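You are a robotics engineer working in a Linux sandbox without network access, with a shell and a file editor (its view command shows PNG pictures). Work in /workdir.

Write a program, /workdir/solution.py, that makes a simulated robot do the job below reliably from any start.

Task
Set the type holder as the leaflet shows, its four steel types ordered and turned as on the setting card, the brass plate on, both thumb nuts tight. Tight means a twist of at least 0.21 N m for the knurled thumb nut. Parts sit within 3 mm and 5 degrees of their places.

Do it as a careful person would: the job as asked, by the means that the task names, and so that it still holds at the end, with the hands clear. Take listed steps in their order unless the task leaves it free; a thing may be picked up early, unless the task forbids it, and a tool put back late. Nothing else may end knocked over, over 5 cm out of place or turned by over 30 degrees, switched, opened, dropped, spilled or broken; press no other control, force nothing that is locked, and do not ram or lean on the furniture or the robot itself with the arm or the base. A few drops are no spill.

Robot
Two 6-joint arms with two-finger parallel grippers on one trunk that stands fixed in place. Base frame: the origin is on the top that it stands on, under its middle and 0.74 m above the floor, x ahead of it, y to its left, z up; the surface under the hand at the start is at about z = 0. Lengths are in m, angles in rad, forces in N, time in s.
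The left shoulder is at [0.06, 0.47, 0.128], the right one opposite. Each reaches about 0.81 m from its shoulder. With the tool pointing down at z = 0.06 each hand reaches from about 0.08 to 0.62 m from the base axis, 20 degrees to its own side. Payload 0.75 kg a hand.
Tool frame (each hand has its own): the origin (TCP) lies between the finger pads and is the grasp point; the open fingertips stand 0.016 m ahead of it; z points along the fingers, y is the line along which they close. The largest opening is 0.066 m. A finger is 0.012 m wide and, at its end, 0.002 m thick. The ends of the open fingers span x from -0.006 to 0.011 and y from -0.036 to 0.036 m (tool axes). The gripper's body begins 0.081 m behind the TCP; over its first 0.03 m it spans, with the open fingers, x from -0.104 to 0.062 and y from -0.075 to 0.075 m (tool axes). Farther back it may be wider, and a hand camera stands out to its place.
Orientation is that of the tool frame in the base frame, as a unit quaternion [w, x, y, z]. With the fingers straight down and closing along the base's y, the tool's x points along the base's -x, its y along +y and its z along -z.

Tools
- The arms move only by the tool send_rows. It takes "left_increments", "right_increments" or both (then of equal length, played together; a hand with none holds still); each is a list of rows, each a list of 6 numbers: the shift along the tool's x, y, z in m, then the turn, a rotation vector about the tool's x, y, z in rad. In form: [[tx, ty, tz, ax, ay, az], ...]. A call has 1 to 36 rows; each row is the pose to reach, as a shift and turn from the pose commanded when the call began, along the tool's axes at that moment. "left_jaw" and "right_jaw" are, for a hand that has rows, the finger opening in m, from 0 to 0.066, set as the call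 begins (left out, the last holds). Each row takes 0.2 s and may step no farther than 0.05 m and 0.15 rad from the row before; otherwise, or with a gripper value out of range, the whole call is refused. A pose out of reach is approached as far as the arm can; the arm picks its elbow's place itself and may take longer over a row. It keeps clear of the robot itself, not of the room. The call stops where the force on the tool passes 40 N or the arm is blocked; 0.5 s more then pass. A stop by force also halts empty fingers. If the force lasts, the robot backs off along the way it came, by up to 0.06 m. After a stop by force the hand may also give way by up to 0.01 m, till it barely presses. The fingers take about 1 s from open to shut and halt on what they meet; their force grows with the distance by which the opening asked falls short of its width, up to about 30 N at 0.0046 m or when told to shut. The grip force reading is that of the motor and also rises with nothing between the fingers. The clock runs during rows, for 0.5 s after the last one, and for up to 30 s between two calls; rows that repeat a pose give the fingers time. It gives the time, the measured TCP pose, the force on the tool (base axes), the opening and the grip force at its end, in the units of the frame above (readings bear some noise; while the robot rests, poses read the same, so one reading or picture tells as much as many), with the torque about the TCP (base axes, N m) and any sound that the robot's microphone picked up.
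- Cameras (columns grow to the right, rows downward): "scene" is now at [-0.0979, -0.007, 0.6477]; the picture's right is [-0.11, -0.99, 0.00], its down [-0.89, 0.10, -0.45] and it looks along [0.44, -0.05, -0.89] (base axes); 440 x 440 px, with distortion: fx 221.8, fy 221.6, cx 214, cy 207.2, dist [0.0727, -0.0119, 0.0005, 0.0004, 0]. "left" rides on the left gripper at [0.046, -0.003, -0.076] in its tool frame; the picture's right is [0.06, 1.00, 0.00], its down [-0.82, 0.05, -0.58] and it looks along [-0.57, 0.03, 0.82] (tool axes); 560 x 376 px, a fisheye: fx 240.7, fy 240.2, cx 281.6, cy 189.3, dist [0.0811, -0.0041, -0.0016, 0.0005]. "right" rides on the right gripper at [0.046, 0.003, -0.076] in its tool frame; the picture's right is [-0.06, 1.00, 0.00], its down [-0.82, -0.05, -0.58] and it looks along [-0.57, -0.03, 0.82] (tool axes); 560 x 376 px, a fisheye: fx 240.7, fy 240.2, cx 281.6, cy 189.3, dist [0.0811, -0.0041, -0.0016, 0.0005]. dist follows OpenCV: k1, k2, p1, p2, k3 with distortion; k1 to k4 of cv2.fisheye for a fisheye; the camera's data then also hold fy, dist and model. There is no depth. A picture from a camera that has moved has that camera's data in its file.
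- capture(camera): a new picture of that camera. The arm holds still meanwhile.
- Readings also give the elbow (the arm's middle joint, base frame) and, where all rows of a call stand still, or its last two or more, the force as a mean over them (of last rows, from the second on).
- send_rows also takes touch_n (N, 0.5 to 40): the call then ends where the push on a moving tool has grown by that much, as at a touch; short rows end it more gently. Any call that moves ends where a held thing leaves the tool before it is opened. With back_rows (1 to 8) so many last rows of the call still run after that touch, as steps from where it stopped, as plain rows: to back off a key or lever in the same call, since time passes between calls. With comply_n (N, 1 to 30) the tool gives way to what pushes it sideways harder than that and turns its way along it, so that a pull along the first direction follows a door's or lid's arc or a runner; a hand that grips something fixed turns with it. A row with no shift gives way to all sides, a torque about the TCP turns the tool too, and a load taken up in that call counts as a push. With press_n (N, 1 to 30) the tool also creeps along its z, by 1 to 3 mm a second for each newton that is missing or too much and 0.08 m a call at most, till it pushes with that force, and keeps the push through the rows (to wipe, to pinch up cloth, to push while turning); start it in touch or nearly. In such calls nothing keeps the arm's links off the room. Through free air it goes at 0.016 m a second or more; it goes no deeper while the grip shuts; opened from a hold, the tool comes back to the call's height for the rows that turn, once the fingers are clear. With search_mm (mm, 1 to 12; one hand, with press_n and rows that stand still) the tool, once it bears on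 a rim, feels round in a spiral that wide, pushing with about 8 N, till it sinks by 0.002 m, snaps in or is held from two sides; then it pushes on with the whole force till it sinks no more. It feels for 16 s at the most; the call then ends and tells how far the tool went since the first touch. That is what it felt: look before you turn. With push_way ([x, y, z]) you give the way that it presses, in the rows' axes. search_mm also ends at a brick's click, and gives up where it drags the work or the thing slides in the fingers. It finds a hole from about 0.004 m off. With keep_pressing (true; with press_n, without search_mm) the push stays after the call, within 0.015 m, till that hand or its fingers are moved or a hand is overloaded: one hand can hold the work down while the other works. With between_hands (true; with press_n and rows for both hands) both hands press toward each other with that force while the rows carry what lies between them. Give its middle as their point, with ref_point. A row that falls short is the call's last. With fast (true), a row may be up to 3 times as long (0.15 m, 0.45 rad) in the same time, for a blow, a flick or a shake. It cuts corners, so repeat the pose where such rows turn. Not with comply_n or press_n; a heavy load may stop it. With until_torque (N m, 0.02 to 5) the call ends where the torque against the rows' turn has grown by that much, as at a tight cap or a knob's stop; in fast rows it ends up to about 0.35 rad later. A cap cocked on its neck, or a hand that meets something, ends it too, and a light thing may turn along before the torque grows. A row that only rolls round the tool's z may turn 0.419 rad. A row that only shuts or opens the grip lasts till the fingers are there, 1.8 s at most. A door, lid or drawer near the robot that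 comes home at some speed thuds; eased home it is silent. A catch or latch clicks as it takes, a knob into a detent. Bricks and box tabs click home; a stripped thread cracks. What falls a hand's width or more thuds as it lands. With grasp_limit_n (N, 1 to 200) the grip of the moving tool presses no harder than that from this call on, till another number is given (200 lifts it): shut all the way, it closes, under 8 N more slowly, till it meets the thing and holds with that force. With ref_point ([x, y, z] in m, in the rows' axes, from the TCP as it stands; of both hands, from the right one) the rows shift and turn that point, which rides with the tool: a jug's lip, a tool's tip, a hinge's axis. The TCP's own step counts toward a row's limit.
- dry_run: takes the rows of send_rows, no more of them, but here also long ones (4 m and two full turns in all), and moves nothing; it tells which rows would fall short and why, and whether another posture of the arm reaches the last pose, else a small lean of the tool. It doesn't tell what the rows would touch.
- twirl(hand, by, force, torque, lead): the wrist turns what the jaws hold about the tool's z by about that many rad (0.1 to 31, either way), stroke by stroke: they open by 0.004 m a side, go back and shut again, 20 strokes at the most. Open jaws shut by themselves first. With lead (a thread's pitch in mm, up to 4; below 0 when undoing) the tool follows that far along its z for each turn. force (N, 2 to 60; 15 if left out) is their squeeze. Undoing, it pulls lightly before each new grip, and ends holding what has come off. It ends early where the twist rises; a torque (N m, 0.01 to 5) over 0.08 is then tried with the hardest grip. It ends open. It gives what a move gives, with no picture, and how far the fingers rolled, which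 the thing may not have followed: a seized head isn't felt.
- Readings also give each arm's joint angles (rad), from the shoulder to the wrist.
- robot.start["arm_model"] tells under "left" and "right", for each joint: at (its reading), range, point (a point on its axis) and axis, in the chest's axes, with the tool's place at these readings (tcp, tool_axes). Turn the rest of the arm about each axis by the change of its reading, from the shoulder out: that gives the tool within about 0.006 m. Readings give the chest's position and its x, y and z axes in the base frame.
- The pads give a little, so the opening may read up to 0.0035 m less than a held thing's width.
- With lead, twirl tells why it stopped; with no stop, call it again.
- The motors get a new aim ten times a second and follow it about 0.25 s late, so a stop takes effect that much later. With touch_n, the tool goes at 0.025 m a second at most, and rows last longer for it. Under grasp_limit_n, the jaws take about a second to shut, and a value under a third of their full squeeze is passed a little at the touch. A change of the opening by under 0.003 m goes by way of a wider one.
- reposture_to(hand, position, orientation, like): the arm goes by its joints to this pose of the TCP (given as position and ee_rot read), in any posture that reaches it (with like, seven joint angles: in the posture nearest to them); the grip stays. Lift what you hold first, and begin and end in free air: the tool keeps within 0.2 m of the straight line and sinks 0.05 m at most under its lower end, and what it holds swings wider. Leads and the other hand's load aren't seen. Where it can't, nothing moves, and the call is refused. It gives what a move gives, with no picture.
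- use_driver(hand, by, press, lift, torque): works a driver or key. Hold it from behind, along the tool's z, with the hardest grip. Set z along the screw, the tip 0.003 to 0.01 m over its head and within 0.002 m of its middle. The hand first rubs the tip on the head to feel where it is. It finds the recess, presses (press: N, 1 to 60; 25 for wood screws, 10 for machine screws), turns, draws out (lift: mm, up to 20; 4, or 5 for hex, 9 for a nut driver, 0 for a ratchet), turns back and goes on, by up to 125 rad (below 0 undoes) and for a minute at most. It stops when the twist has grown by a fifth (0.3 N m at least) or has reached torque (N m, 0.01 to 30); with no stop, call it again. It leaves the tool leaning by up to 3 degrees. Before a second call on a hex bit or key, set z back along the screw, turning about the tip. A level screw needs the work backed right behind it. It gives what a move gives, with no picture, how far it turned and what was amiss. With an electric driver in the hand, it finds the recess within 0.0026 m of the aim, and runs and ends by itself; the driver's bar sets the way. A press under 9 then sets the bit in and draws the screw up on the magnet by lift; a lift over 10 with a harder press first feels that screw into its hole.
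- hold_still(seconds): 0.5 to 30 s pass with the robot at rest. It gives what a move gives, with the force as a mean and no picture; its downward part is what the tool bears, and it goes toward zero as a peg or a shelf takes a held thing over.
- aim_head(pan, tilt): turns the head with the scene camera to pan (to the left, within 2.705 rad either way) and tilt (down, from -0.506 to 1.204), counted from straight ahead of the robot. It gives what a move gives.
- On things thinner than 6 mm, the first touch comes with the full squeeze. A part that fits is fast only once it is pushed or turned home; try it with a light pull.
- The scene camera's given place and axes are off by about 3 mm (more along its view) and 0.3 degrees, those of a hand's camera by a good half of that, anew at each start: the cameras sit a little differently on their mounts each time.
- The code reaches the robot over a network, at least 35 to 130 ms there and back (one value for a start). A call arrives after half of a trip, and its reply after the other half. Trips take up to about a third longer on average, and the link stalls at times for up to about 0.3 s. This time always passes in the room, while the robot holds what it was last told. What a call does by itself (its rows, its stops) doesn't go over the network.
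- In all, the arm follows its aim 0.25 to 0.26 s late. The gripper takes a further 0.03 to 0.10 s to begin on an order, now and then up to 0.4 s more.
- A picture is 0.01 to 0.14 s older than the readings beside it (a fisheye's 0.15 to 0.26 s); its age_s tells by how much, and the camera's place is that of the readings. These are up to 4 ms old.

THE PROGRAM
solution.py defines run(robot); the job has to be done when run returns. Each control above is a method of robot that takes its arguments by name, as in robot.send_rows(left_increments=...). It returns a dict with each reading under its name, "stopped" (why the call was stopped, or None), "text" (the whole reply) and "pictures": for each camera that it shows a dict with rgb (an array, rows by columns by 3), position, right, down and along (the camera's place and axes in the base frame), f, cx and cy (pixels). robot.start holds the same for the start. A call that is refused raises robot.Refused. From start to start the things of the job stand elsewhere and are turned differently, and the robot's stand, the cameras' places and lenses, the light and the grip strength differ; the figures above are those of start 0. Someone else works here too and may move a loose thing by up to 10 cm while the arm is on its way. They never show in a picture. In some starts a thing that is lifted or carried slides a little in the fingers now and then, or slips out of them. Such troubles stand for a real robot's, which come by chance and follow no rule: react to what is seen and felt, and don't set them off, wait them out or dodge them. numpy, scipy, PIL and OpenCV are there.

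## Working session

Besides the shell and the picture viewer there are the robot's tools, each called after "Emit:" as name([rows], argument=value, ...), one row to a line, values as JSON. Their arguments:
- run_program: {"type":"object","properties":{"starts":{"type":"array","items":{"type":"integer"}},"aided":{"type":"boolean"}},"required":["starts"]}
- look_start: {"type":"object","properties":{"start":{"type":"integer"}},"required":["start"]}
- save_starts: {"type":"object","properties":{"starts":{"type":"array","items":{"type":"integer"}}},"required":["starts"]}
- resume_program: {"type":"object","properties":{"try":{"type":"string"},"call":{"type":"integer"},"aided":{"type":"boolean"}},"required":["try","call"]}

Start 0 reads:
time_s: 0.0
left_position: [0.3503, 0.0433, 0.2358]
left_ee_rot: [-0.007, 0.004, 1.0, 0.01]
left_wrist_force: [0.0, 0.3, -0.5]
left_ft_torque: [-0.04, -0.01, -0.02]
left_grip_width: 0.066
left_grasp_force: 0.0
left_joint angles: [0.974, 0.784, 0.0, 0.314, 0.0, 2.068, 0.965]
left_elbow: [0.2038, 0.2593, 0.297]
right_position: [0.3164, -0.2733, 0.3084]
right_ee_rot: [-0.008, -0.002, 1.0, -0.004]
right_wrist_force: [-0.1, -0.1, -0.1]
right_ft_torque: [-0.01, 0.03, -0.01]
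right_grip_width: 0.066
right_grasp_force: 0.0
right_joint angles: [0.653, -0.075, 0.0, 1.388, 0.002, 1.847, 0.649]
right_elbow: [0.0878, -0.4493, 0.4316]
chest position: [0.0, -0.0, 0.128]
chest axes: [[1.0, -0.0004, 0.0], [0.0004, 1.0, 0.0], [0.0, 0.0, 1.0]]
head pan, tilt: [-0.112, 1.108]
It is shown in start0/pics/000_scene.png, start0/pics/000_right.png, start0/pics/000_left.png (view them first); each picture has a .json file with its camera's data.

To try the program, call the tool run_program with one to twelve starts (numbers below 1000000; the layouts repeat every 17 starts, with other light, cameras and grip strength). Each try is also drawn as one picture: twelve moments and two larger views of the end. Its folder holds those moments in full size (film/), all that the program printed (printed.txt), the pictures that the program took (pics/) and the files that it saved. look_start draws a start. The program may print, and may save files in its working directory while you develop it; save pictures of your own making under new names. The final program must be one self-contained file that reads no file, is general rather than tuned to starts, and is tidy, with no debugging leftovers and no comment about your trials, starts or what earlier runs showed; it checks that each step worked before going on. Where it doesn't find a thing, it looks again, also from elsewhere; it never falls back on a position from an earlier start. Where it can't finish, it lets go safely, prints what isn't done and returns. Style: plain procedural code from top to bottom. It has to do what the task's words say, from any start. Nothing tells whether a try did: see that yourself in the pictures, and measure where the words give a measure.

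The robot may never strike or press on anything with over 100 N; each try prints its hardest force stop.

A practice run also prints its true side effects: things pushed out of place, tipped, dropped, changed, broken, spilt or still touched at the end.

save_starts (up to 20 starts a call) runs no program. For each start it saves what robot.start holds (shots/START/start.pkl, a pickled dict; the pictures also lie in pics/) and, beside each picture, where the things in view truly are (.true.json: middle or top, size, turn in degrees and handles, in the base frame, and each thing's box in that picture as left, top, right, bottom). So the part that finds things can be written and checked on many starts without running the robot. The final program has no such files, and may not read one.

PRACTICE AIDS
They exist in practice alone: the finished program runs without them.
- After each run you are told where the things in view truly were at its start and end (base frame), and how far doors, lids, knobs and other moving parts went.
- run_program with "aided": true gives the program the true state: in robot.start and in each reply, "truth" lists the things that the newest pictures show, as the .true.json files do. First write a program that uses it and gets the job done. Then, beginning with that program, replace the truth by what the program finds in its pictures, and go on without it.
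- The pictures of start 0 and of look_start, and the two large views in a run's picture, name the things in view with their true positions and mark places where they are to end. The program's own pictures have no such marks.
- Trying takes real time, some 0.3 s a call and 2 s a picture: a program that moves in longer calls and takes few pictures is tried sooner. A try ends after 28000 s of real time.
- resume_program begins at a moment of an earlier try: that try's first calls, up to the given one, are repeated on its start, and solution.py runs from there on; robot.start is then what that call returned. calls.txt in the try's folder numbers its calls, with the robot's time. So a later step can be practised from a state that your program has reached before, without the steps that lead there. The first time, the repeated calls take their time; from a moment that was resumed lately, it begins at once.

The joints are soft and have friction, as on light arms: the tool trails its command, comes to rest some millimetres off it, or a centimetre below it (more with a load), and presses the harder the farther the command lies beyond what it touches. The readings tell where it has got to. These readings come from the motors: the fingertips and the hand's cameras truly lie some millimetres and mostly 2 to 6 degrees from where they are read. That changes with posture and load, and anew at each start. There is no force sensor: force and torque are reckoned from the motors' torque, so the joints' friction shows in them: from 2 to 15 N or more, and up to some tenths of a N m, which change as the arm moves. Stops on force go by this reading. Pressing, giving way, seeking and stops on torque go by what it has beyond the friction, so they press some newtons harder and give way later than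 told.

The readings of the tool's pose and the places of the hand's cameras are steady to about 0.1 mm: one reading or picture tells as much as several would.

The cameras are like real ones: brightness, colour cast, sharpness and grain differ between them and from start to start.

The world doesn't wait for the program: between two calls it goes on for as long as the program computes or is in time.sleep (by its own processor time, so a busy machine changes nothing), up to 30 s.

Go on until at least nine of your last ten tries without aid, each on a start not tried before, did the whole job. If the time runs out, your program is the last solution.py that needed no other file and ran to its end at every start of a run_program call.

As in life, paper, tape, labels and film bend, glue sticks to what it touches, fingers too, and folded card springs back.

```bash
cd /workdir; ls -laR . | head -50; cat start0/pics/*.json; nproc; free -g; python3 -c "import cv2, numpy, scipy; print(cv2.__version__, numpy.__version__, scipy.__version__)"
```

```text
.:
total 16
drwxr-xr-x  4 agent agent 4096 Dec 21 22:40 .
drwxr-xr-x 22 root  root  4096 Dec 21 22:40 ..
drwxr-xr-x  2 agent agent 4096 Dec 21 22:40 pics
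drwxr-xr-x  3 agent agent 4096 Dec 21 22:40 start0

./pics:
total 8
drwxr-xr-x 2 agent agent 4096 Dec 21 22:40 .
drwxr-xr-x 4 agent agent 4096 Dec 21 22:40 ..

./start0:
total 12
drwxr-xr-x 3 agent agent 4096 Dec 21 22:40 .
drwxr-xr-x 4 agent agent 4096 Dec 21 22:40 ..
drwxr-xr-x 2 agent agent 4096 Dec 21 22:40 pics

./start0/pics:
total 788
drwxr-xr-x 2 agent agent   4096 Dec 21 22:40 .
drwxr-xr-x 3 agent agent   4096 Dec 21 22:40 ..
-rw-r--r-- 1 agent agent    274 Jan  1  1970 000_left.json
-rw-r--r-- 1 agent agent 258347 Jan  1  1970 000_left.png
-rw-r--r-- 1 agent agent    277 Jan  1  1970 000_right.json
-rw-r--r-- 1 agent agent 258369 Jan  1  1970 000_right.png
-rw-r--r-- 1 agent agent    276 Jan  1  1970 000_scene.json
-rw-r--r-- 1 agent agent 259084 Jan  1  1970 000_scene.png
{"position": [0.3045, 0.0391, 0.3118], "right": [-0.0508, 0.9986, 0.0191], "down": [0.8248, 0.0311, 0.5647], "along": [0.5633, 0.0444, -0.8251], "f": 240.7, "cx": 281.6, "cy": 189.3, "fy": 240.2, "dist": [0.0811, -0.0041, -0.0016, 0.0005], "model": "fisheye", "age_s": 0.19}{"position": [0.2702, -0.2692, 0.3846], "right": [0.0569, 0.9983, -0.0115], "down": [0.8255, -0.0406, 0.563], "along": [0.5616, -0.0416, -0.8264], "f": 240.7, "cx": 281.6, "cy": 189.3, "fy": 240.2, "dist": [0.0811, -0.0041, -0.0016, 0.0005], "model": "fisheye", "age_s": 0.173}{"position": [-0.0979, -0.007, 0.6477], "right": [-0.1123, -0.9937, 0.0], "down": [-0.889, 0.1005, -0.4468], "along": [0.444, -0.0502, -0.8946], "f": 221.8, "cx": 214.0, "cy": 207.2, "fy": 221.6, "dist": [0.0727, -0.0119, 0.0005, 0.0004, 0], "model": "radial", "age_s": 0.078}2
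               total        used        free      shared  buff/cache   available
Mem:               3           0           3           0           0           3
Swap:              0           0           0
4.12.0 2.3.5 1.16.1
```

View /workdir/start0/pics/000_scene.png

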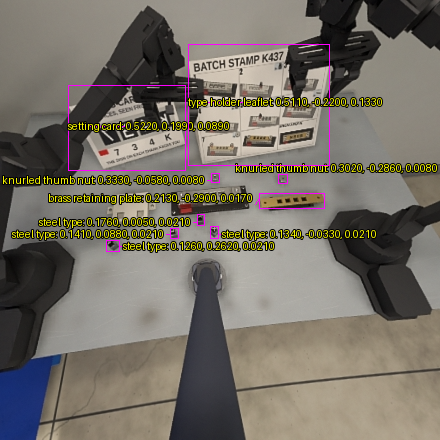

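View /workdir/start0/pics/000_right.png

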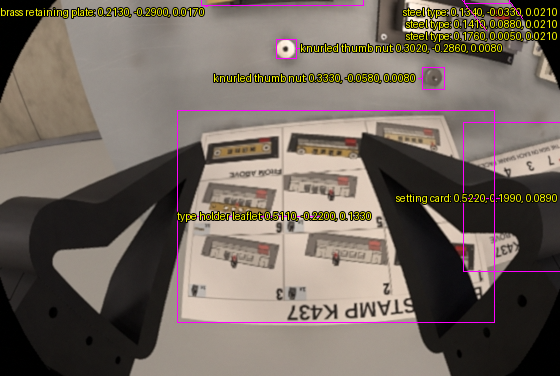

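View /workdir/start0/pics/000_left.png

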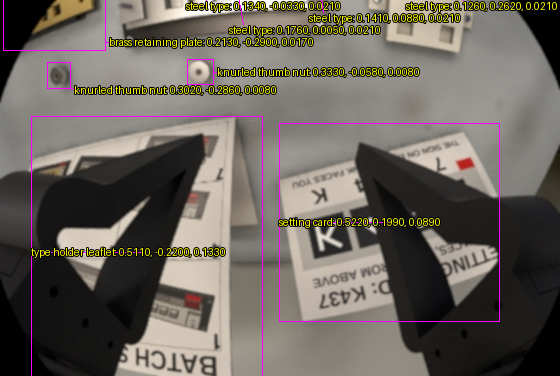

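Emit:
save_starts(starts=[0,1,2,3,4,5,6,7,8,9,10,11,12,13,14,15,16])

```text
shots/0: start.pkl, pics/000_scene.true.json, pics/000_right.true.json, pics/000_left.true.json
shots/1: start.pkl, pics/000_scene.true.json, pics/000_right.true.json, pics/000_left.true.json
shots/2: start.pkl, pics/000_scene.true.json, pics/000_right.true.json, pics/000_left.true.json
shots/3: start.pkl, pics/000_scene.true.json, pics/000_right.true.json, pics/000_left.true.json
shots/4: start.pkl, pics/000_scene.true.json, pics/000_right.true.json, pics/000_left.true.json
shots/5: start.pkl, pics/000_scene.true.json, pics/000_right.true.json, pics/000_left.true.json
shots/6: start.pkl, pics/000_scene.true.json, pics/000_right.true.json, pics/000_left.true.json
shots/7: start.pkl, pics/000_scene.true.json, pics/000_right.true.json, pics/000_left.true.json
shots/8: start.pkl, pics/000_scene.true.json, pics/000_right.true.json, pics/000_left.true.json
shots/9: start.pkl, pics/000_scene.true.json, pics/000_right.true.json, pics/000_left.true.json
shots/10: start.pkl, pics/000_scene.true.json, pics/000_right.true.json, pics/000_left.true.json
shots/11: start.pkl, pics/000_scene.true.json, pics/000_right.true.json, pics/000_left.true.json
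shots/12: start.pkl, pics/000_scene.true.json, pics/000_right.true.json, pics/000_left.true.json
shots/13: start.pkl, pics/000_scene.true.json, pics/000_right.true.json, pics/000_left.true.json
shots/14: start.pkl, pics/000_scene.true.json, pics/000_right.true.json, pics/000_left.true.json
shots/15: start.pkl, pics/000_scene.true.json, pics/000_right.true.json, pics/000_left.true.json
shots/16: start.pkl, pics/000_scene.true.json, pics/000_right.true.json, pics/000_left.true.json
```

Emit:
look_start(start=1)

```text
time_s: 0.0
left_position: [0.3962, 0.4717, 0.264]
left_ee_rot: [-0.009, 0.0, 1.0, 0.0]
left_wrist_force: [-0.1, 0.6, 0.3]
left_ft_torque: [0.02, -0.02, 0.0]
left_grip_width: 0.0659
left_grasp_force: 0.1
left_joint angles: [-0.005, -0.061, 0.0, 1.522, 0.0, 1.698, -0.005]
left_elbow: [0.1017, 0.4709, 0.4316]
right_position: [0.3635, -0.4685, 0.2699]
right_ee_rot: [-0.009, -0.001, 1.0, 0.0]
right_wrist_force: [-0.1, -0.5, 0.5]
right_ft_torque: [0.0, 0.01, 0.04]
right_grip_width: 0.0662
right_grasp_force: 0.1
right_joint angles: [0.005, -0.166, 0.0, 1.616, 0.0, 1.709, 0.002]
right_elbow: [0.0678, -0.4696, 0.432]
chest position: [0.0, -0.0001, 0.1281]
chest axes: [[1.0, -0.0004, 0.0], [0.0004, 1.0, 0.0], [0.0, 0.0, 1.0]]
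head pan, tilt: [-0.096, 0.993]
pictures: runs/002_start1/pics/000_scene.png, runs/002_start1/pics/000_right.png, runs/002_start1/pics/000_left.png
```

```bash
cd /workdir; ls shots/0 shots/0/pics; cat shots/0/pics/000_scene.true.json; echo; python3 -c "
import pickle
s=pickle.load(open('shots/0/start.pkl','rb'))
for k,v in s.items():
    if k=='pictures':
        for c,p in v.items(): print(c,{a:(b if a!='rgb' else b.shape) for a,b in p.items()})
    else: print(k,repr(v))
"
```

```text
shots/0:
pics
start.pkl

shots/0/pics:
000_left.json
000_left.png
000_left.true.json
000_right.json
000_right.png
000_right.true.json
000_scene.json
000_scene.png
000_scene.true.json
{"time_s": 0.0, "things": [{"name": "steel type", "centre": [0.134, -0.033, 0.021], "size": [0.018, 0.018, 0.043], "yaw": -50.0, "tilt": 0, "foot_top_z": [0.0, 0.043], "box": [210, 226, 218, 238]}, {"name": "steel type", "centre": [0.126, 0.262, 0.021], "size": [0.018, 0.018, 0.043], "yaw": 37.0, "tilt": 0, "foot_top_z": [0.0, 0.043], "box": [106, 240, 119, 251]}, {"name": "steel type", "centre": [0.141, 0.088, 0.021], "size": [0.018, 0.018, 0.043], "yaw": 11.0, "tilt": 0, "foot_top_z": [0.0, 0.043], "box": [170, 228, 178, 238]}, {"name": "steel type", "centre": [0.176, 0.005, 0.021], "size": [0.018, 0.018, 0.043], "yaw": 179.0, "tilt": 0, "foot_top_z": [0.0, 0.043], "box": [197, 214, 204, 225]}, {"name": "brass retaining plate", "centre": [0.213, -0.29, 0.017], "size": [0.2, 0.032, 0.006], "yaw": -90.0, "tilt": 0, "foot_top_z": [0.014, 0.02], "box": [259, 193, 324, 208]}, {"name": "knurled thumb nut", "centre": [0.302, -0.286, 0.008], "size": [0.028, 0.028, 0.015], "yaw": 73.0, "tilt": 0, "foot_top_z": [0.0, 0.015], "box": [278, 174, 287, 183]}, {"name": "knurled thumb nut", "centre": [0.333, -0.058, 0.008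], "size": [0.028, 0.028, 0.015], "yaw": -88.0, "tilt": 0, "foot_top_z": [0.0, 0.015], "box": [211, 173, 219, 182]}, {"name": "setting card", "centre": [0.522, 0.199, 0.089], "size": [0.3, 0.143, 0.179], "yaw": -73.0, "tilt": 0, "foot_top_z": [0.0, 0.179], "box": [68, 85, 185, 170]}, {"name": "type holder leaflet", "centre": [0.511, -0.22, 0.133], "size": [0.42, 0.193, 0.265], "yaw": -85.0, "tilt": 0, "foot_top_z": [0.0, 0.265], "box": [188, 44, 329, 165]}]}
stopped None
text 'time_s: 0.0\nleft_position: [0.3503, 0.0433, 0.2358]\nleft_ee_rot: [-0.007, 0.004, 1.0, 0.01]\nleft_wrist_force: [0.0, 0.3, -0.5]\nleft_ft_torque: [-0.04, -0.01, -0.02]\nleft_grip_width: 0.066\nleft_grasp_force: 0.0\nleft_joint angles: [0.974, 0.784, 0.0, 0.314, 0.0, 2.068, 0.965]\nleft_elbow: [0.2038, 0.2593, 0.297]\nright_position: [0.3164, -0.2733, 0.3084]\nright_ee_rot: [-0.008, -0.002, 1.0, -0.004]\nright_wrist_force: [-0.1, -0.1, -0.1]\nright_ft_torque: [-0.01, 0.03, -0.01]\nright_grip_width: 0.066\nright_grasp_force: 0.0\nright_joint angles: [0.653, -0.075, 0.0, 1.388, 0.002, 1.847, 0.649]\nright_elbow: [0.0878, -0.4493, 0.4316]\nchest position: [0.0, -0.0, 0.128]\nchest axes: [[1.0, -0.0004, 0.0], [0.0004, 1.0, 0.0], [0.0, 0.0, 1.0]]\nhead pan, tilt: [-0.112, 1.108]'
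time_s 0.0
left_position [0.3503, 0.0433, 0.2358]
left_ee_rot [-0.007, 0.004, 1.0, 0.01]
left_wrist_force [0.0, 0.3, -0.5]
left_ft_torque [-0.04, -0.01, -0.02]
left_grip_width 0.066
left_grasp_force 0.0
left_joint angles [0.974, 0.784, 0.0, 0.314, 0.0, 2.068, 0.965]
left_elbow [0.2038, 0.2593, 0.297]
right_position [0.3164, -0.2733, 0.3084]
right_ee_rot [-0.008, -0.002, 1.0, -0.004]
right_wrist_force [-0.1, -0.1, -0.1]
right_ft_torque [-0.01, 0.03, -0.01]
right_grip_width 0.066
right_grasp_force 0.0
right_joint angles [0.653, -0.075, 0.0, 1.388, 0.002, 1.847, 0.649]
right_elbow [0.0878, -0.4493, 0.4316]
chest position [0.0, -0.0, 0.128]
chest axes [[1.0, -0.0004, 0.0], [0.0004, 1.0, 0.0], [0.0, 0.0, 1.0]]
head pan, tilt [-0.112, 1.108]
scene {'position': array([-0.0979, -0.007 ,  0.6477]), 'right': array([-0.1123, -0.9937,  0.    ]), 'down': array([-0.889 ,  0.1005, -0.4468]), 'along': array([ 0.444 , -0.0502, -0.8946]), 'f': 221.8, 'cx': 214.0, 'cy': 207.2, 'fy': 221.6, 'dist': array([ 0.0727, -0.0119,  0.0005,  0.0004,  0.    ]), 'model': 'radial', 'age_s': 0.078, 'rgb': (440, 440, 3)}
right {'position': array([ 0.2702, -0.2692,  0.3846]), 'right': array([ 0.0569,  0.9983, -0.0115]), 'down': array([ 0.8255, -0.0406,  0.563 ]), 'along': array([ 0.5616, -0.0416, -0.8264]), 'f': 240.7, 'cx': 281.6, 'cy': 189.3, 'fy': 240.2, 'dist': array([ 0.0811, -0.0041, -0.0016,  0.0005]), 'model': 'fisheye', 'age_s': 0.173, 'rgb': (376, 560, 3)}
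left {'position': array([0.3045, 0.0391, 0.3118]), 'right': array([-0.0508,  0.9986,  0.0191]), 'down': array([0.8248, 0.0311, 0.5647]), 'along': array([ 0.5633,  0.0444, -0.8251]), 'f': 240.7, 'cx': 281.6, 'cy': 189.3, 'fy': 240.2, 'dist': array([ 0.0811, -0.0041, -0.0016,  0.0005]), 'model': 'fisheye', 'age_s': 0.19, 'rgb': (376, 560, 3)}
arm_model {'left': {'at': [0.97302, 0.78278, 0.0, 0.31416, 0.00087, 2.06891, 0.96517], 'range': [[-3.05433, 3.05433], [-1.81514, 1.22173], [0.0, 0.0], [0.03491, 3.10669], [-3.05433, 3.05433], [-1.8326, 2.19911], [-3.05433, 3.05433]], 'point': [[0.06, 0.47, -0.048], [0.06, 0.47, 0.0], [0.06, 0.47, 0.0], [0.2028, 0.2602, 0.1707], [0.303, 0.1131, 0.2619], [0.3531, 0.0395, 0.3076], [0.3516, 0.0416, 0.2029]], 'axis': [[0.0, 0.0, -1.0], [0.8266, 0.5628, 0.0], [0.0, 0.0, 0.0], [0.8266, 0.5628, 0.0], [-0.5008, 0.7356, -0.4562], [0.8268, 0.5625, -0.0007], [0.0143, -0.0198, 0.9997]], 'slides': [False, False, False, False, False, False, False], 'tcp': [0.3503, 0.0435, 0.1079], 'tool_axes': [[-0.9999, 0.0074, 0.0137], [0.0076, 0.9998, 0.0197], [-0.0135, 0.0198, -0.9997]]}, 'right': {'at': [0.65328, -0.0747, 0.0, 1.38806, 0.00227, 1.84656, 0.64874], 'range': [[-3.05433, 3.05433], [-1.81514, 1.22173], [0.0, 0.0], [0.03491, 3.10669], [-3.05433, 3.05433], [-1.8326, 2.19911], [-3.05433, 3.05433]], 'point': [[0.06, -0.47, -0.048], [0.06, -0.47, 0.0], [0.06, -0.47, 0.0], [0.0894, -0.4475, 0.3036], [0.243, -0.33, 0.3546], [0.3197, -0.2712, 0.38], [0.3181, -0.2722, 0.2753]], 'axis': [[0.0, 0.0, 1.0], [-0.6078, 0.7941, 0.0], [0.0, 0.0, 0.0], [-0.6078, 0.7941, 0.0], [0.7679, 0.5878, 0.2546], [-0.6083, 0.7937, 0.0022], [-0.0159, -0.0094, -0.9998]], 'slides': [False, False, False, False, False, False, False], 'tcp': [0.3166, -0.2731, 0.1803], 'tool_axes': [[-0.9999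, -0.0043, 0.0151], [-0.0044, 0.9999, -0.0094], [-0.0151, -0.0094, -0.9998]]}}
```

```bash
cd /workdir; mkdir -p v; python3 -c "
import cv2,numpy as np
ims=[cv2.imread(f'shots/{i}/pics/000_scene.png') for i in range(17)]
for k in range(3):
    sub=ims[k*6:k*6+6]
    while len(sub)<6: sub.append(np.zeros_like(ims[0]))
    sub=[cv2.resize(s[:330],None,fx=1.5,fy=1.5,interpolation=cv2.INTER_CUBIC) for s in sub]
    cv2.imwrite(f'v/m{k}.png',np.vstack([np.hstack(sub[:3]),np.hstack(sub[3:])]))
cv2.imwrite('v/s0.png',cv2.resize(ims[0][30:280,50:350],None,fx=5,fy=5,interpolation=cv2.INTER_CUBIC))
"
```

```text
(no output)
```

View /workdir/v/s0.png

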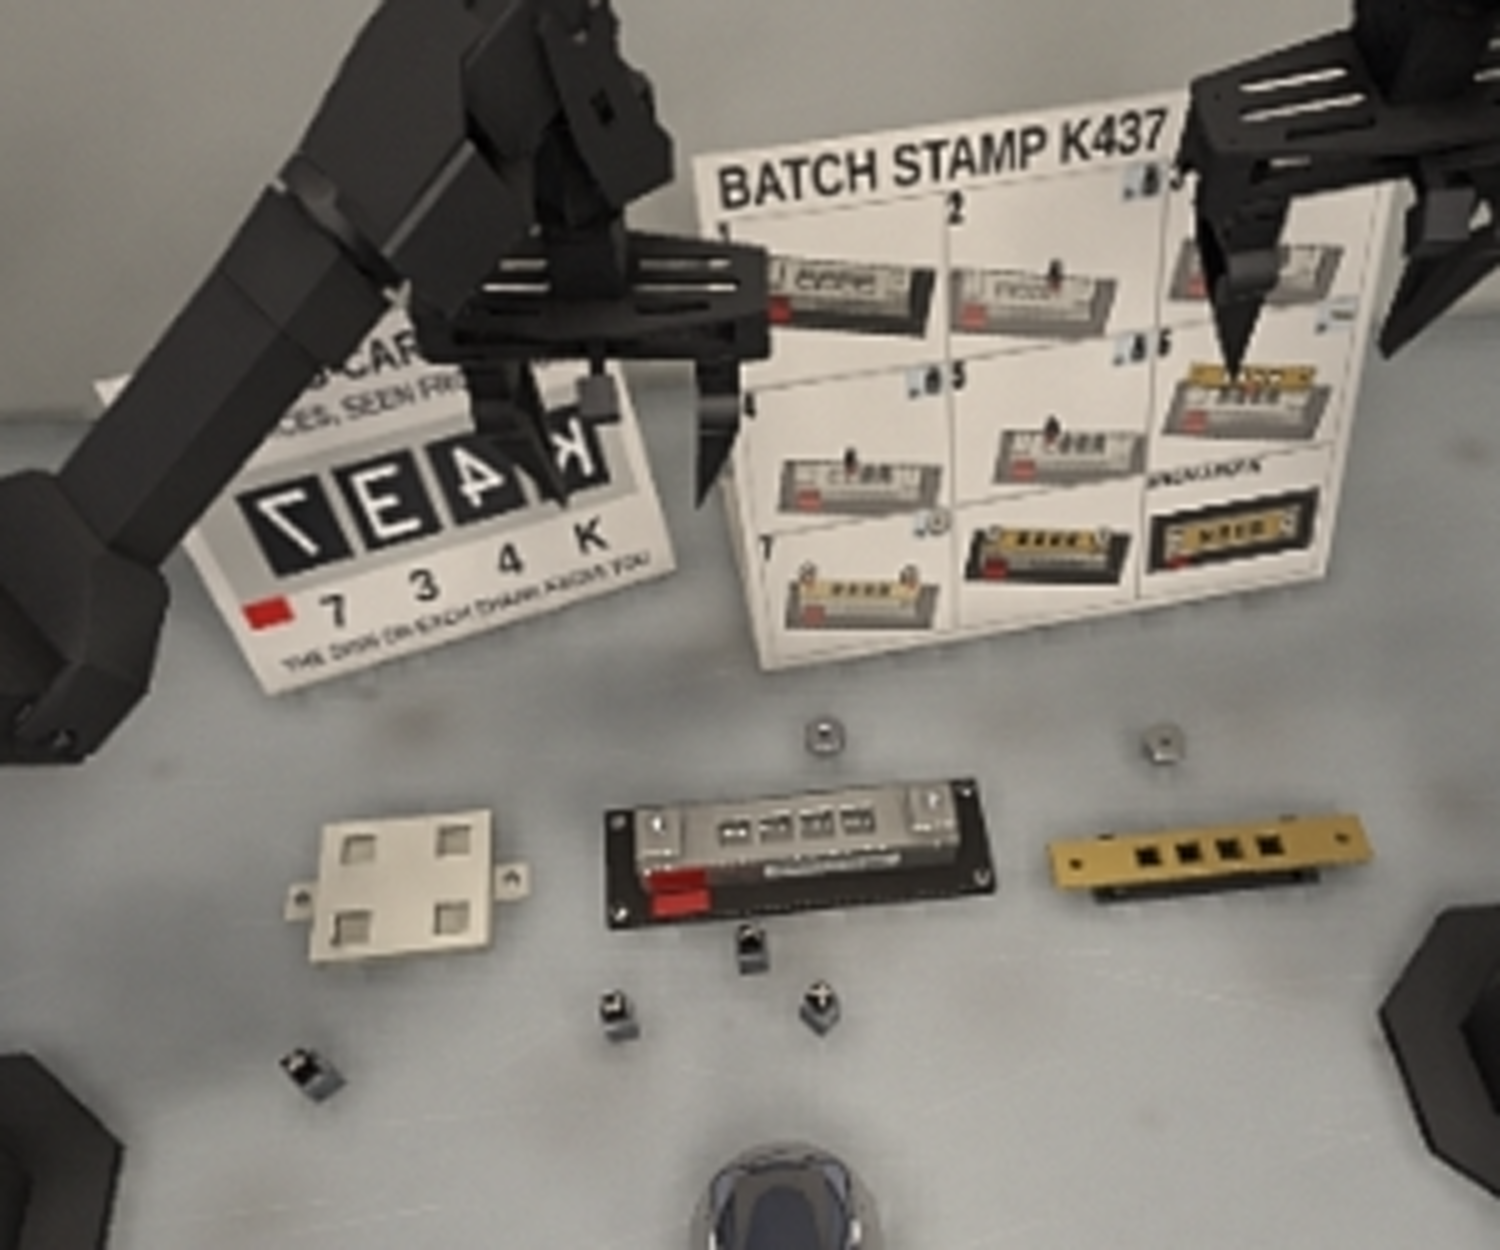

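View /workdir/v/m0.png

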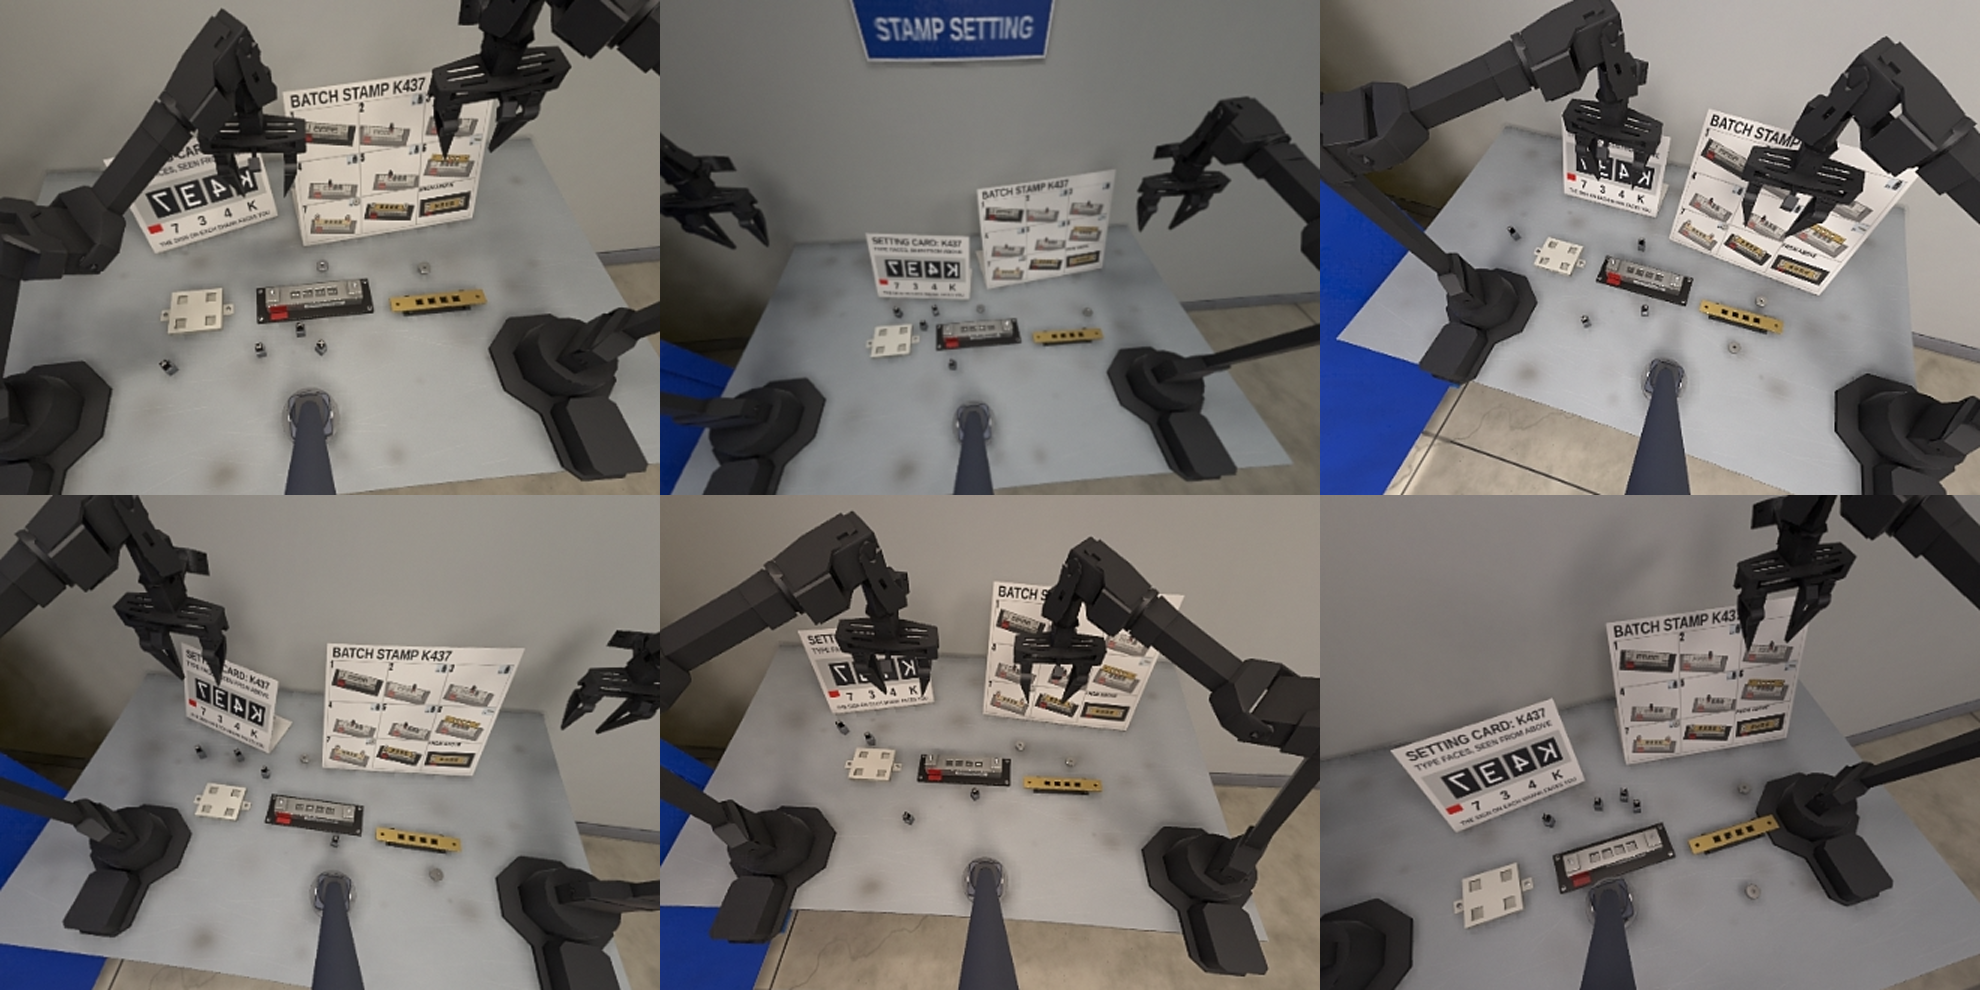

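View /workdir/v/m1.png

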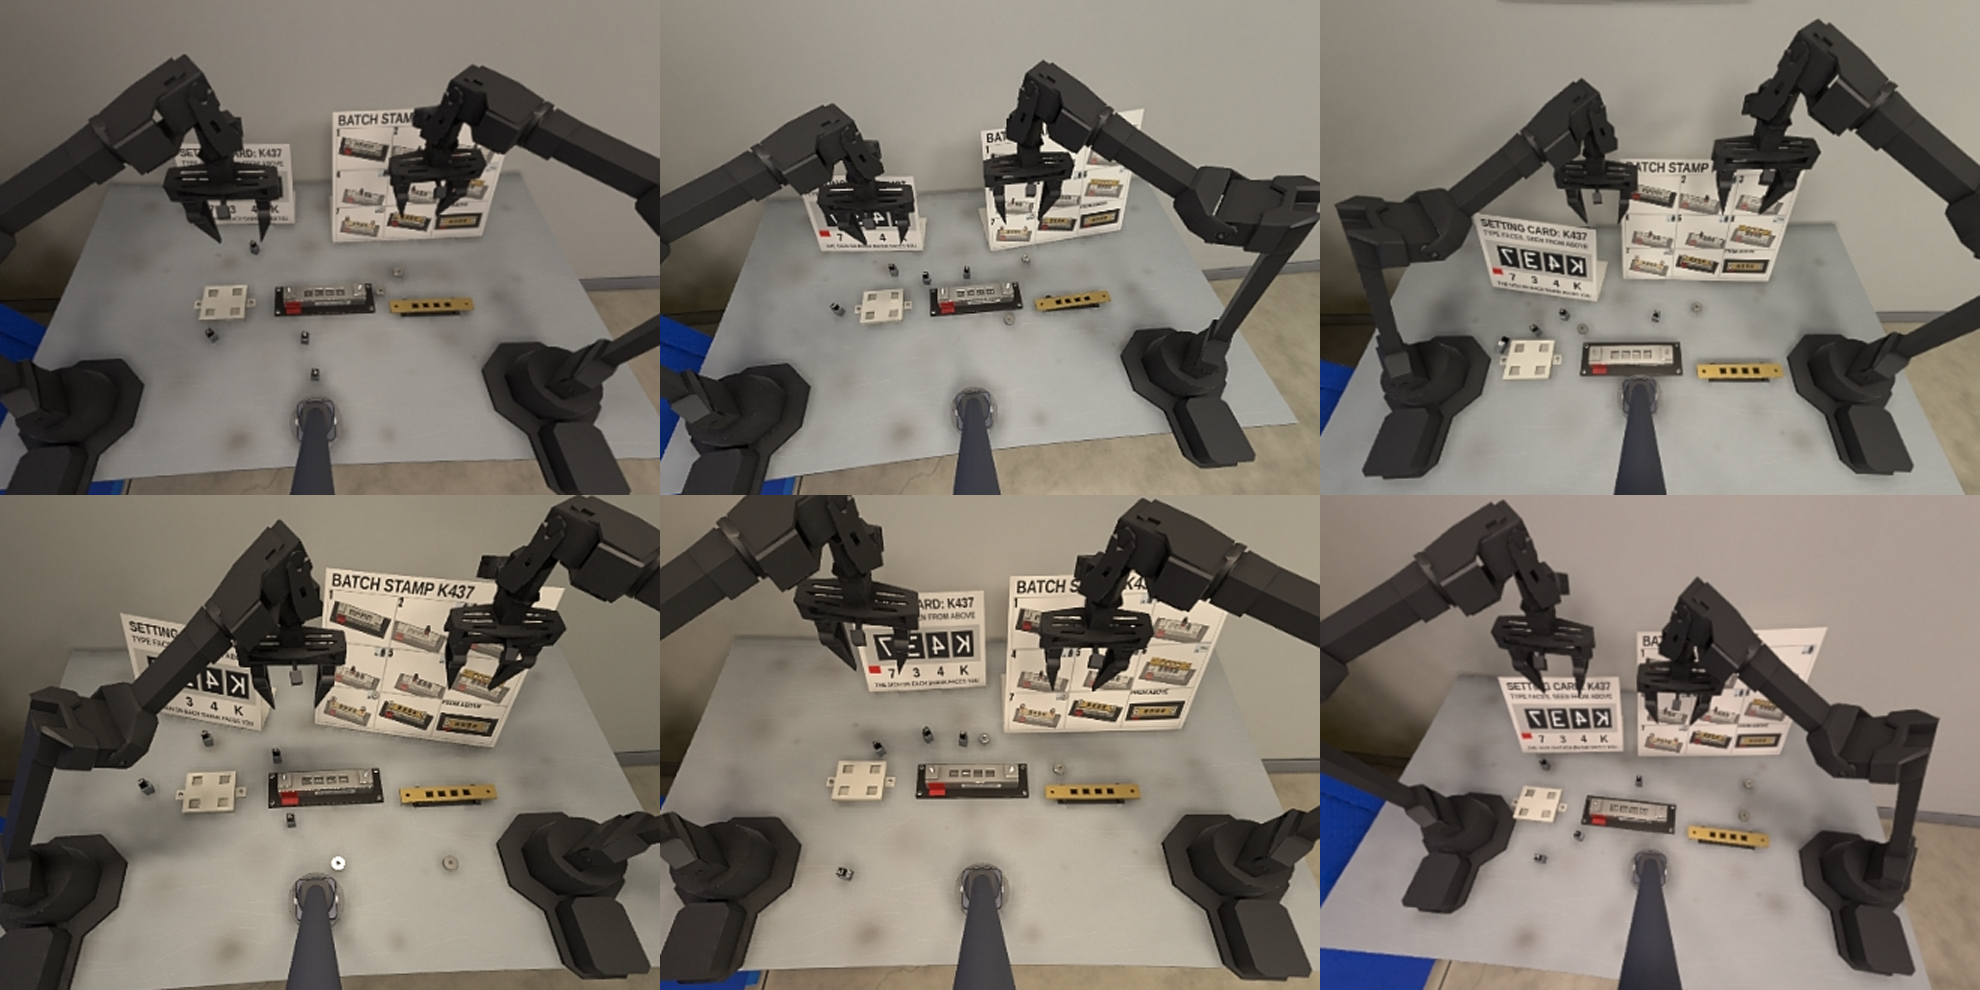

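View /workdir/v/m2.png

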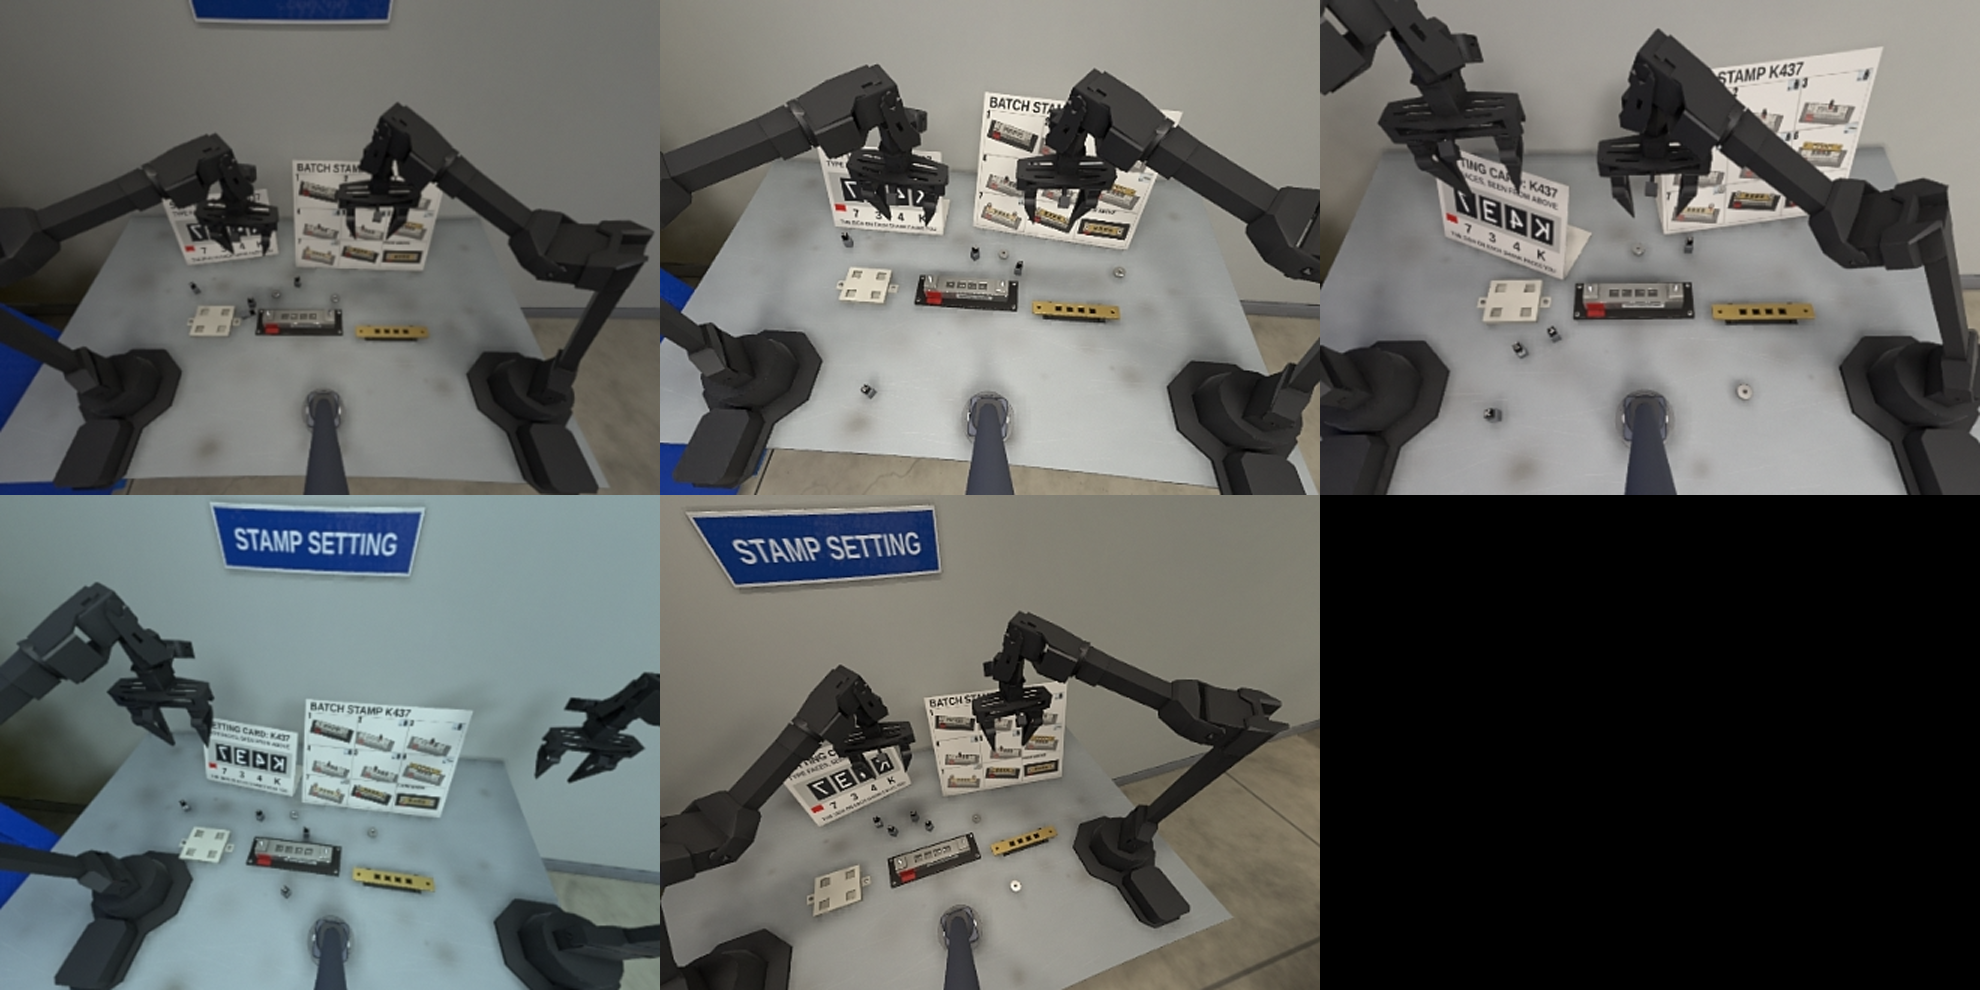

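```bash
cd /workdir; python3 -c "
import json,pickle
for i in range(17):
    t=json.load(open(f'shots/{i}/pics/000_scene.true.json'))
    s=pickle.load(open(f'shots/{i}/start.pkl','rb'))
    p=s['pictures']['scene']
    print(i,'cam',p['position'],p['f'],s['head pan, tilt'],s['left_position'],s['right_position'])
    print('   ','; '.join(f\"{x['name'].split()[-1][:5]} {x['centre'][0]},{x['centre'][1]},{x['centre'][2]} {x['yaw']:.0f}\" for x in t['things']))
"
```

```text
0 cam [-0.0979 -0.007   0.6477] 221.8 [-0.112, 1.108] [0.3503, 0.0433, 0.2358] [0.3164, -0.2733, 0.3084]
    type 0.134,-0.033,0.021 -50; type 0.126,0.262,0.021 37; type 0.141,0.088,0.021 11; type 0.176,0.005,0.021 179; plate 0.213,-0.29,0.017 -90; nut 0.302,-0.286,0.008 73; nut 0.333,-0.058,0.008 -88; card 0.522,0.199,0.089 -73; leafl 0.511,-0.22,0.133 -85
1 cam [-0.0902 -0.0067  0.6553] 159.5 [-0.096, 0.993] [0.3962, 0.4717, 0.264] [0.3635, -0.4685, 0.2699]
    type 0.153,0.047,0.021 79; type 0.339,0.211,0.021 65; type 0.285,0.131,0.021 165; type 0.335,0.096,0.021 -69; plate 0.212,-0.29,0.017 -91; nut 0.336,-0.046,0.008 18; nut 0.29,-0.38,0.008 -18; leafl 0.539,-0.273,0.133 -83; card 0.468,0.126,0.089 -97
2 cam [-0.1041  0.0175  0.6443] 179.3 [0.302, 1.164] [0.296, 0.194, 0.2749] [0.2721, -0.0943, 0.2723]
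    type 0.157,0.091,0.021 -68; type 0.348,0.159,0.021 -179; type 0.085,0.223,0.021 44; type 0.274,0.516,0.021 60; plate 0.213,-0.14,0.017 -90; nut 0.131,-0.14,0.008 -102; nut 0.273,-0.186,0.008 -81; leafl 0.462,-0.129,0.133 -99; card 0.538,0.3,0.089 -91
3 cam [-0.0976  0.0089  0.648 ] 177.8 [0.141, 1.101] [0.3014, 0.2908, 0.3163] [0.3948, -0.4701, 0.2022]
    type 0.339,0.423,0.021 -147; type 0.127,0.008,0.021 -97; type 0.345,0.314,0.021 132; type 0.299,0.225,0.021 -5; plate 0.163,-0.19,0.017 -90; nut 0.37,0.128,0.008 -130; nut 0.085,-0.233,0.008 109; card 0.491,0.354,0.089 -109; leafl 0.46,-0.129,0.133 -86
4 cam [-0.0997  0.0036  0.6458] 181.3 [0.059, 1.14] [0.3082, 0.1739, 0.2667] [0.3383, -0.0971, 0.2363]
    type 0.375,0.341,0.021 -168; type 0.408,0.425,0.021 59; type 0.219,0.036,0.021 43; type 0.143,0.196,0.021 68; plate 0.263,-0.19,0.017 -90; nut 0.385,-0.082,0.008 67; nut 0.339,-0.22,0.008 41; leafl 0.573,-0.188,0.133 -96; card 0.571,0.345,0.089 -77
5 cam [-0.1009 -0.019   0.6472] 204.5 [-0.311, 1.115] [0.3001, 0.47, 0.3068] [0.2819, -0.3671, 0.3123]
    type 0.224,-0.028,0.021 68; type 0.191,-0.11,0.021 168; type 0.228,-0.091,0.021 -114; type 0.219,0.087,0.021 -123; plate 0.063,-0.29,0.017 -90; nut -0.059,-0.275,0.008 164; nut 0.162,-0.368,0.008 128; leafl 0.387,-0.341,0.133 -97; card 0.351,0.145,0.089 -82
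6 cam [-0.0945 -0.0029  0.6504] 197.6 [-0.045, 1.065] [0.2671, 0.1123, 0.283] [0.3536, -0.2214, 0.2376]
    type 0.205,0.236,0.021 130; type 0.188,0.02,0.021 79; type 0.465,0.154,0.021 68; type 0.1,-0.001,0.021 83; plate 0.263,-0.29,0.017 -90; nut 0.371,-0.231,0.008 62; nut 0.316,-0.175,0.008 -150; leafl 0.583,-0.274,0.133 -90; card 0.64,0.193,0.089 -91
7 cam [-0.0953 -0.0064  0.65  ] 180.9 [-0.101, 1.072] [0.3188, 0.1527, 0.238] [0.3299, -0.1234, 0.2608]
    type 0.409,0.195,0.021 87; type 0.38,-0.013,0.021 76; type 0.292,0.331,0.021 59; type 0.371,0.102,0.021 -16; plate 0.26,-0.289,0.017 -87; nut 0.223,-0.112,0.008 15; nut 0.424,-0.193,0.008 55; card 0.569,0.258,0.089 -94; leafl 0.581,-0.29,0.133 -84
8 cam [-9.720e-02 -4.000e-04  6.478e-01] 174.8 [-0.009, 1.105] [0.3444, 0.0757, 0.2365] [0.3007, -0.1869, 0.3007]
    type 0.171,0.266,0.021 135; type 0.216,0.2,0.021 -110; type 0.209,-0.045,0.021 161; type 0.138,0.346,0.009 -106; plate 0.064,-0.24,0.017 -89; nut 0.179,0.15,0.008 49; nut 0.242,-0.158,0.008 16; leafl 0.43,-0.166,0.133 -92; card 0.357,0.254,0.089 -99
9 cam [-0.099  -0.0029  0.6463] 220.3 [-0.049, 1.129] [0.2878, 0.0103, 0.2356] [0.3131, -0.2775, 0.239]
    type 0.168,0.045,0.021 96; type 0.329,0.076,0.021 94; type 0.384,0.236,0.021 6; type 0.263,0.353,0.021 21; plate 0.213,-0.29,0.017 -90; nut 0.074,-0.046,0.008 -96; nut 0.064,-0.265,0.008 -142; leafl 0.472,-0.241,0.133 -103; card 0.518,0.241,0.089 -105
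10 cam [-9.990e-02 -4.000e-04  6.455e-01] 213.0 [-0.005, 1.143] [0.3135, 0.1635, 0.2702] [0.3123, -0.1644, 0.2379]
    type 0.365,0.126,0.021 -141; type 0.353,0.041,0.021 162; type 0.038,0.265,0.021 -13; type 0.327,0.236,0.021 -142; plate 0.213,-0.24,0.017 -90; nut 0.361,-0.008,0.008 132; nut 0.277,-0.179,0.008 -153; leafl 0.478,-0.265,0.133 -89; card 0.59,0.14,0.089 -86
11 cam [-0.1017  0.0071  0.6444] 167.0 [0.12, 1.162] [0.2865, 0.2082, 0.2842] [0.2872, -0.0207, 0.2363]
    type 0.268,0.332,0.021 80; type 0.247,0.055,0.021 89; type 0.001,0.27,0.021 180; type 0.069,0.189,0.021 -15; plate 0.113,-0.19,0.017 -90; nut 0.178,-0.236,0.008 150; nut 0.279,-0.254,0.008 -56; leafl 0.46,-0.128,0.133 -83; card 0.4,0.275,0.089 -82
12 cam [-9.290e-02  6.000e-04  6.519e-01] 164.9 [0.007, 1.04] [0.3085, 0.1719, 0.238] [0.3366, -0.1045, 0.263]
    type 0.386,0.083,0.021 -16; type 0.273,0.223,0.009 110; type 0.306,0.217,0.021 -178; type 0.357,0.397,0.021 35; plate 0.213,-0.19,0.017 -90; nut 0.345,0.149,0.008 -118; nut 0.33,-0.035,0.008 -155; leafl 0.546,-0.12,0.133 -92; card 0.557,0.318,0.089 -79
13 cam [-0.0955  0.0053  0.6497] 202.0 [0.082, 1.077] [0.3095, 0.1702, 0.2375] [0.3364, -0.1034, 0.2367]
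    type 0.039,0.247,0.021 151; type 0.373,-0.056,0.021 167; type 0.413,0.059,0.021 134; type 0.427,0.4,0.021 -175; plate 0.263,-0.19,0.017 -90; nut 0.386,-0.309,0.008 7; nut 0.423,-0.015,0.008 -2; leafl 0.586,-0.146,0.133 -98; card 0.553,0.304,0.089 -91
14 cam [-9.790e-02 -5.000e-04  6.473e-01] 231.0 [-0.009, 1.114] [0.2829, 0.2132, 0.2949] [0.2872, -0.0156, 0.2357]
    type 0.016,0.266,0.021 98; type 0.38,-0.104,0.021 177; type 0.135,0.237,0.021 -56; type 0.167,0.177,0.021 121; plate 0.213,-0.24,0.017 -90; nut 0.052,-0.183,0.008 25; nut 0.377,0.01,0.008 92; card 0.425,0.284,0.089 -113; leafl 0.548,-0.244,0.133 -82
15 cam [-0.088   0.0096  0.6582] 171.9 [0.133, 0.951] [0.2725, 0.3186, 0.3291] [0.3947, -0.4696, 0.2024]
    type 0.31,0.477,0.021 -45; type 0.305,0.246,0.021 -110; type 0.095,0.122,0.021 -29; type 0.266,0.099,0.021 -173; plate 0.163,-0.14,0.017 -90; nut 0.326,0.148,0.008 82; nut 0.296,-0.089,0.008 109; card 0.485,0.307,0.089 -97; leafl 0.474,-0.077,0.133 -90
16 cam [-0.0925 -0.0225  0.6564] 160.0 [-0.323, 0.976] [0.3476, 0.0602, 0.2361] [0.2854, -0.209, 0.2917]
    type 0.318,0.118,0.021 -121; type 0.299,0.013,0.021 -134; type 0.347,0.048,0.021 73; type 0.362,0.155,0.021 -84; plate 0.163,-0.24,0.017 -90; nut 0.282,-0.132,0.008 -13; nut 0.051,-0.164,0.008 169; card 0.52,0.197,0.089 -75; leafl 0.471,-0.275,0.133 -97
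```

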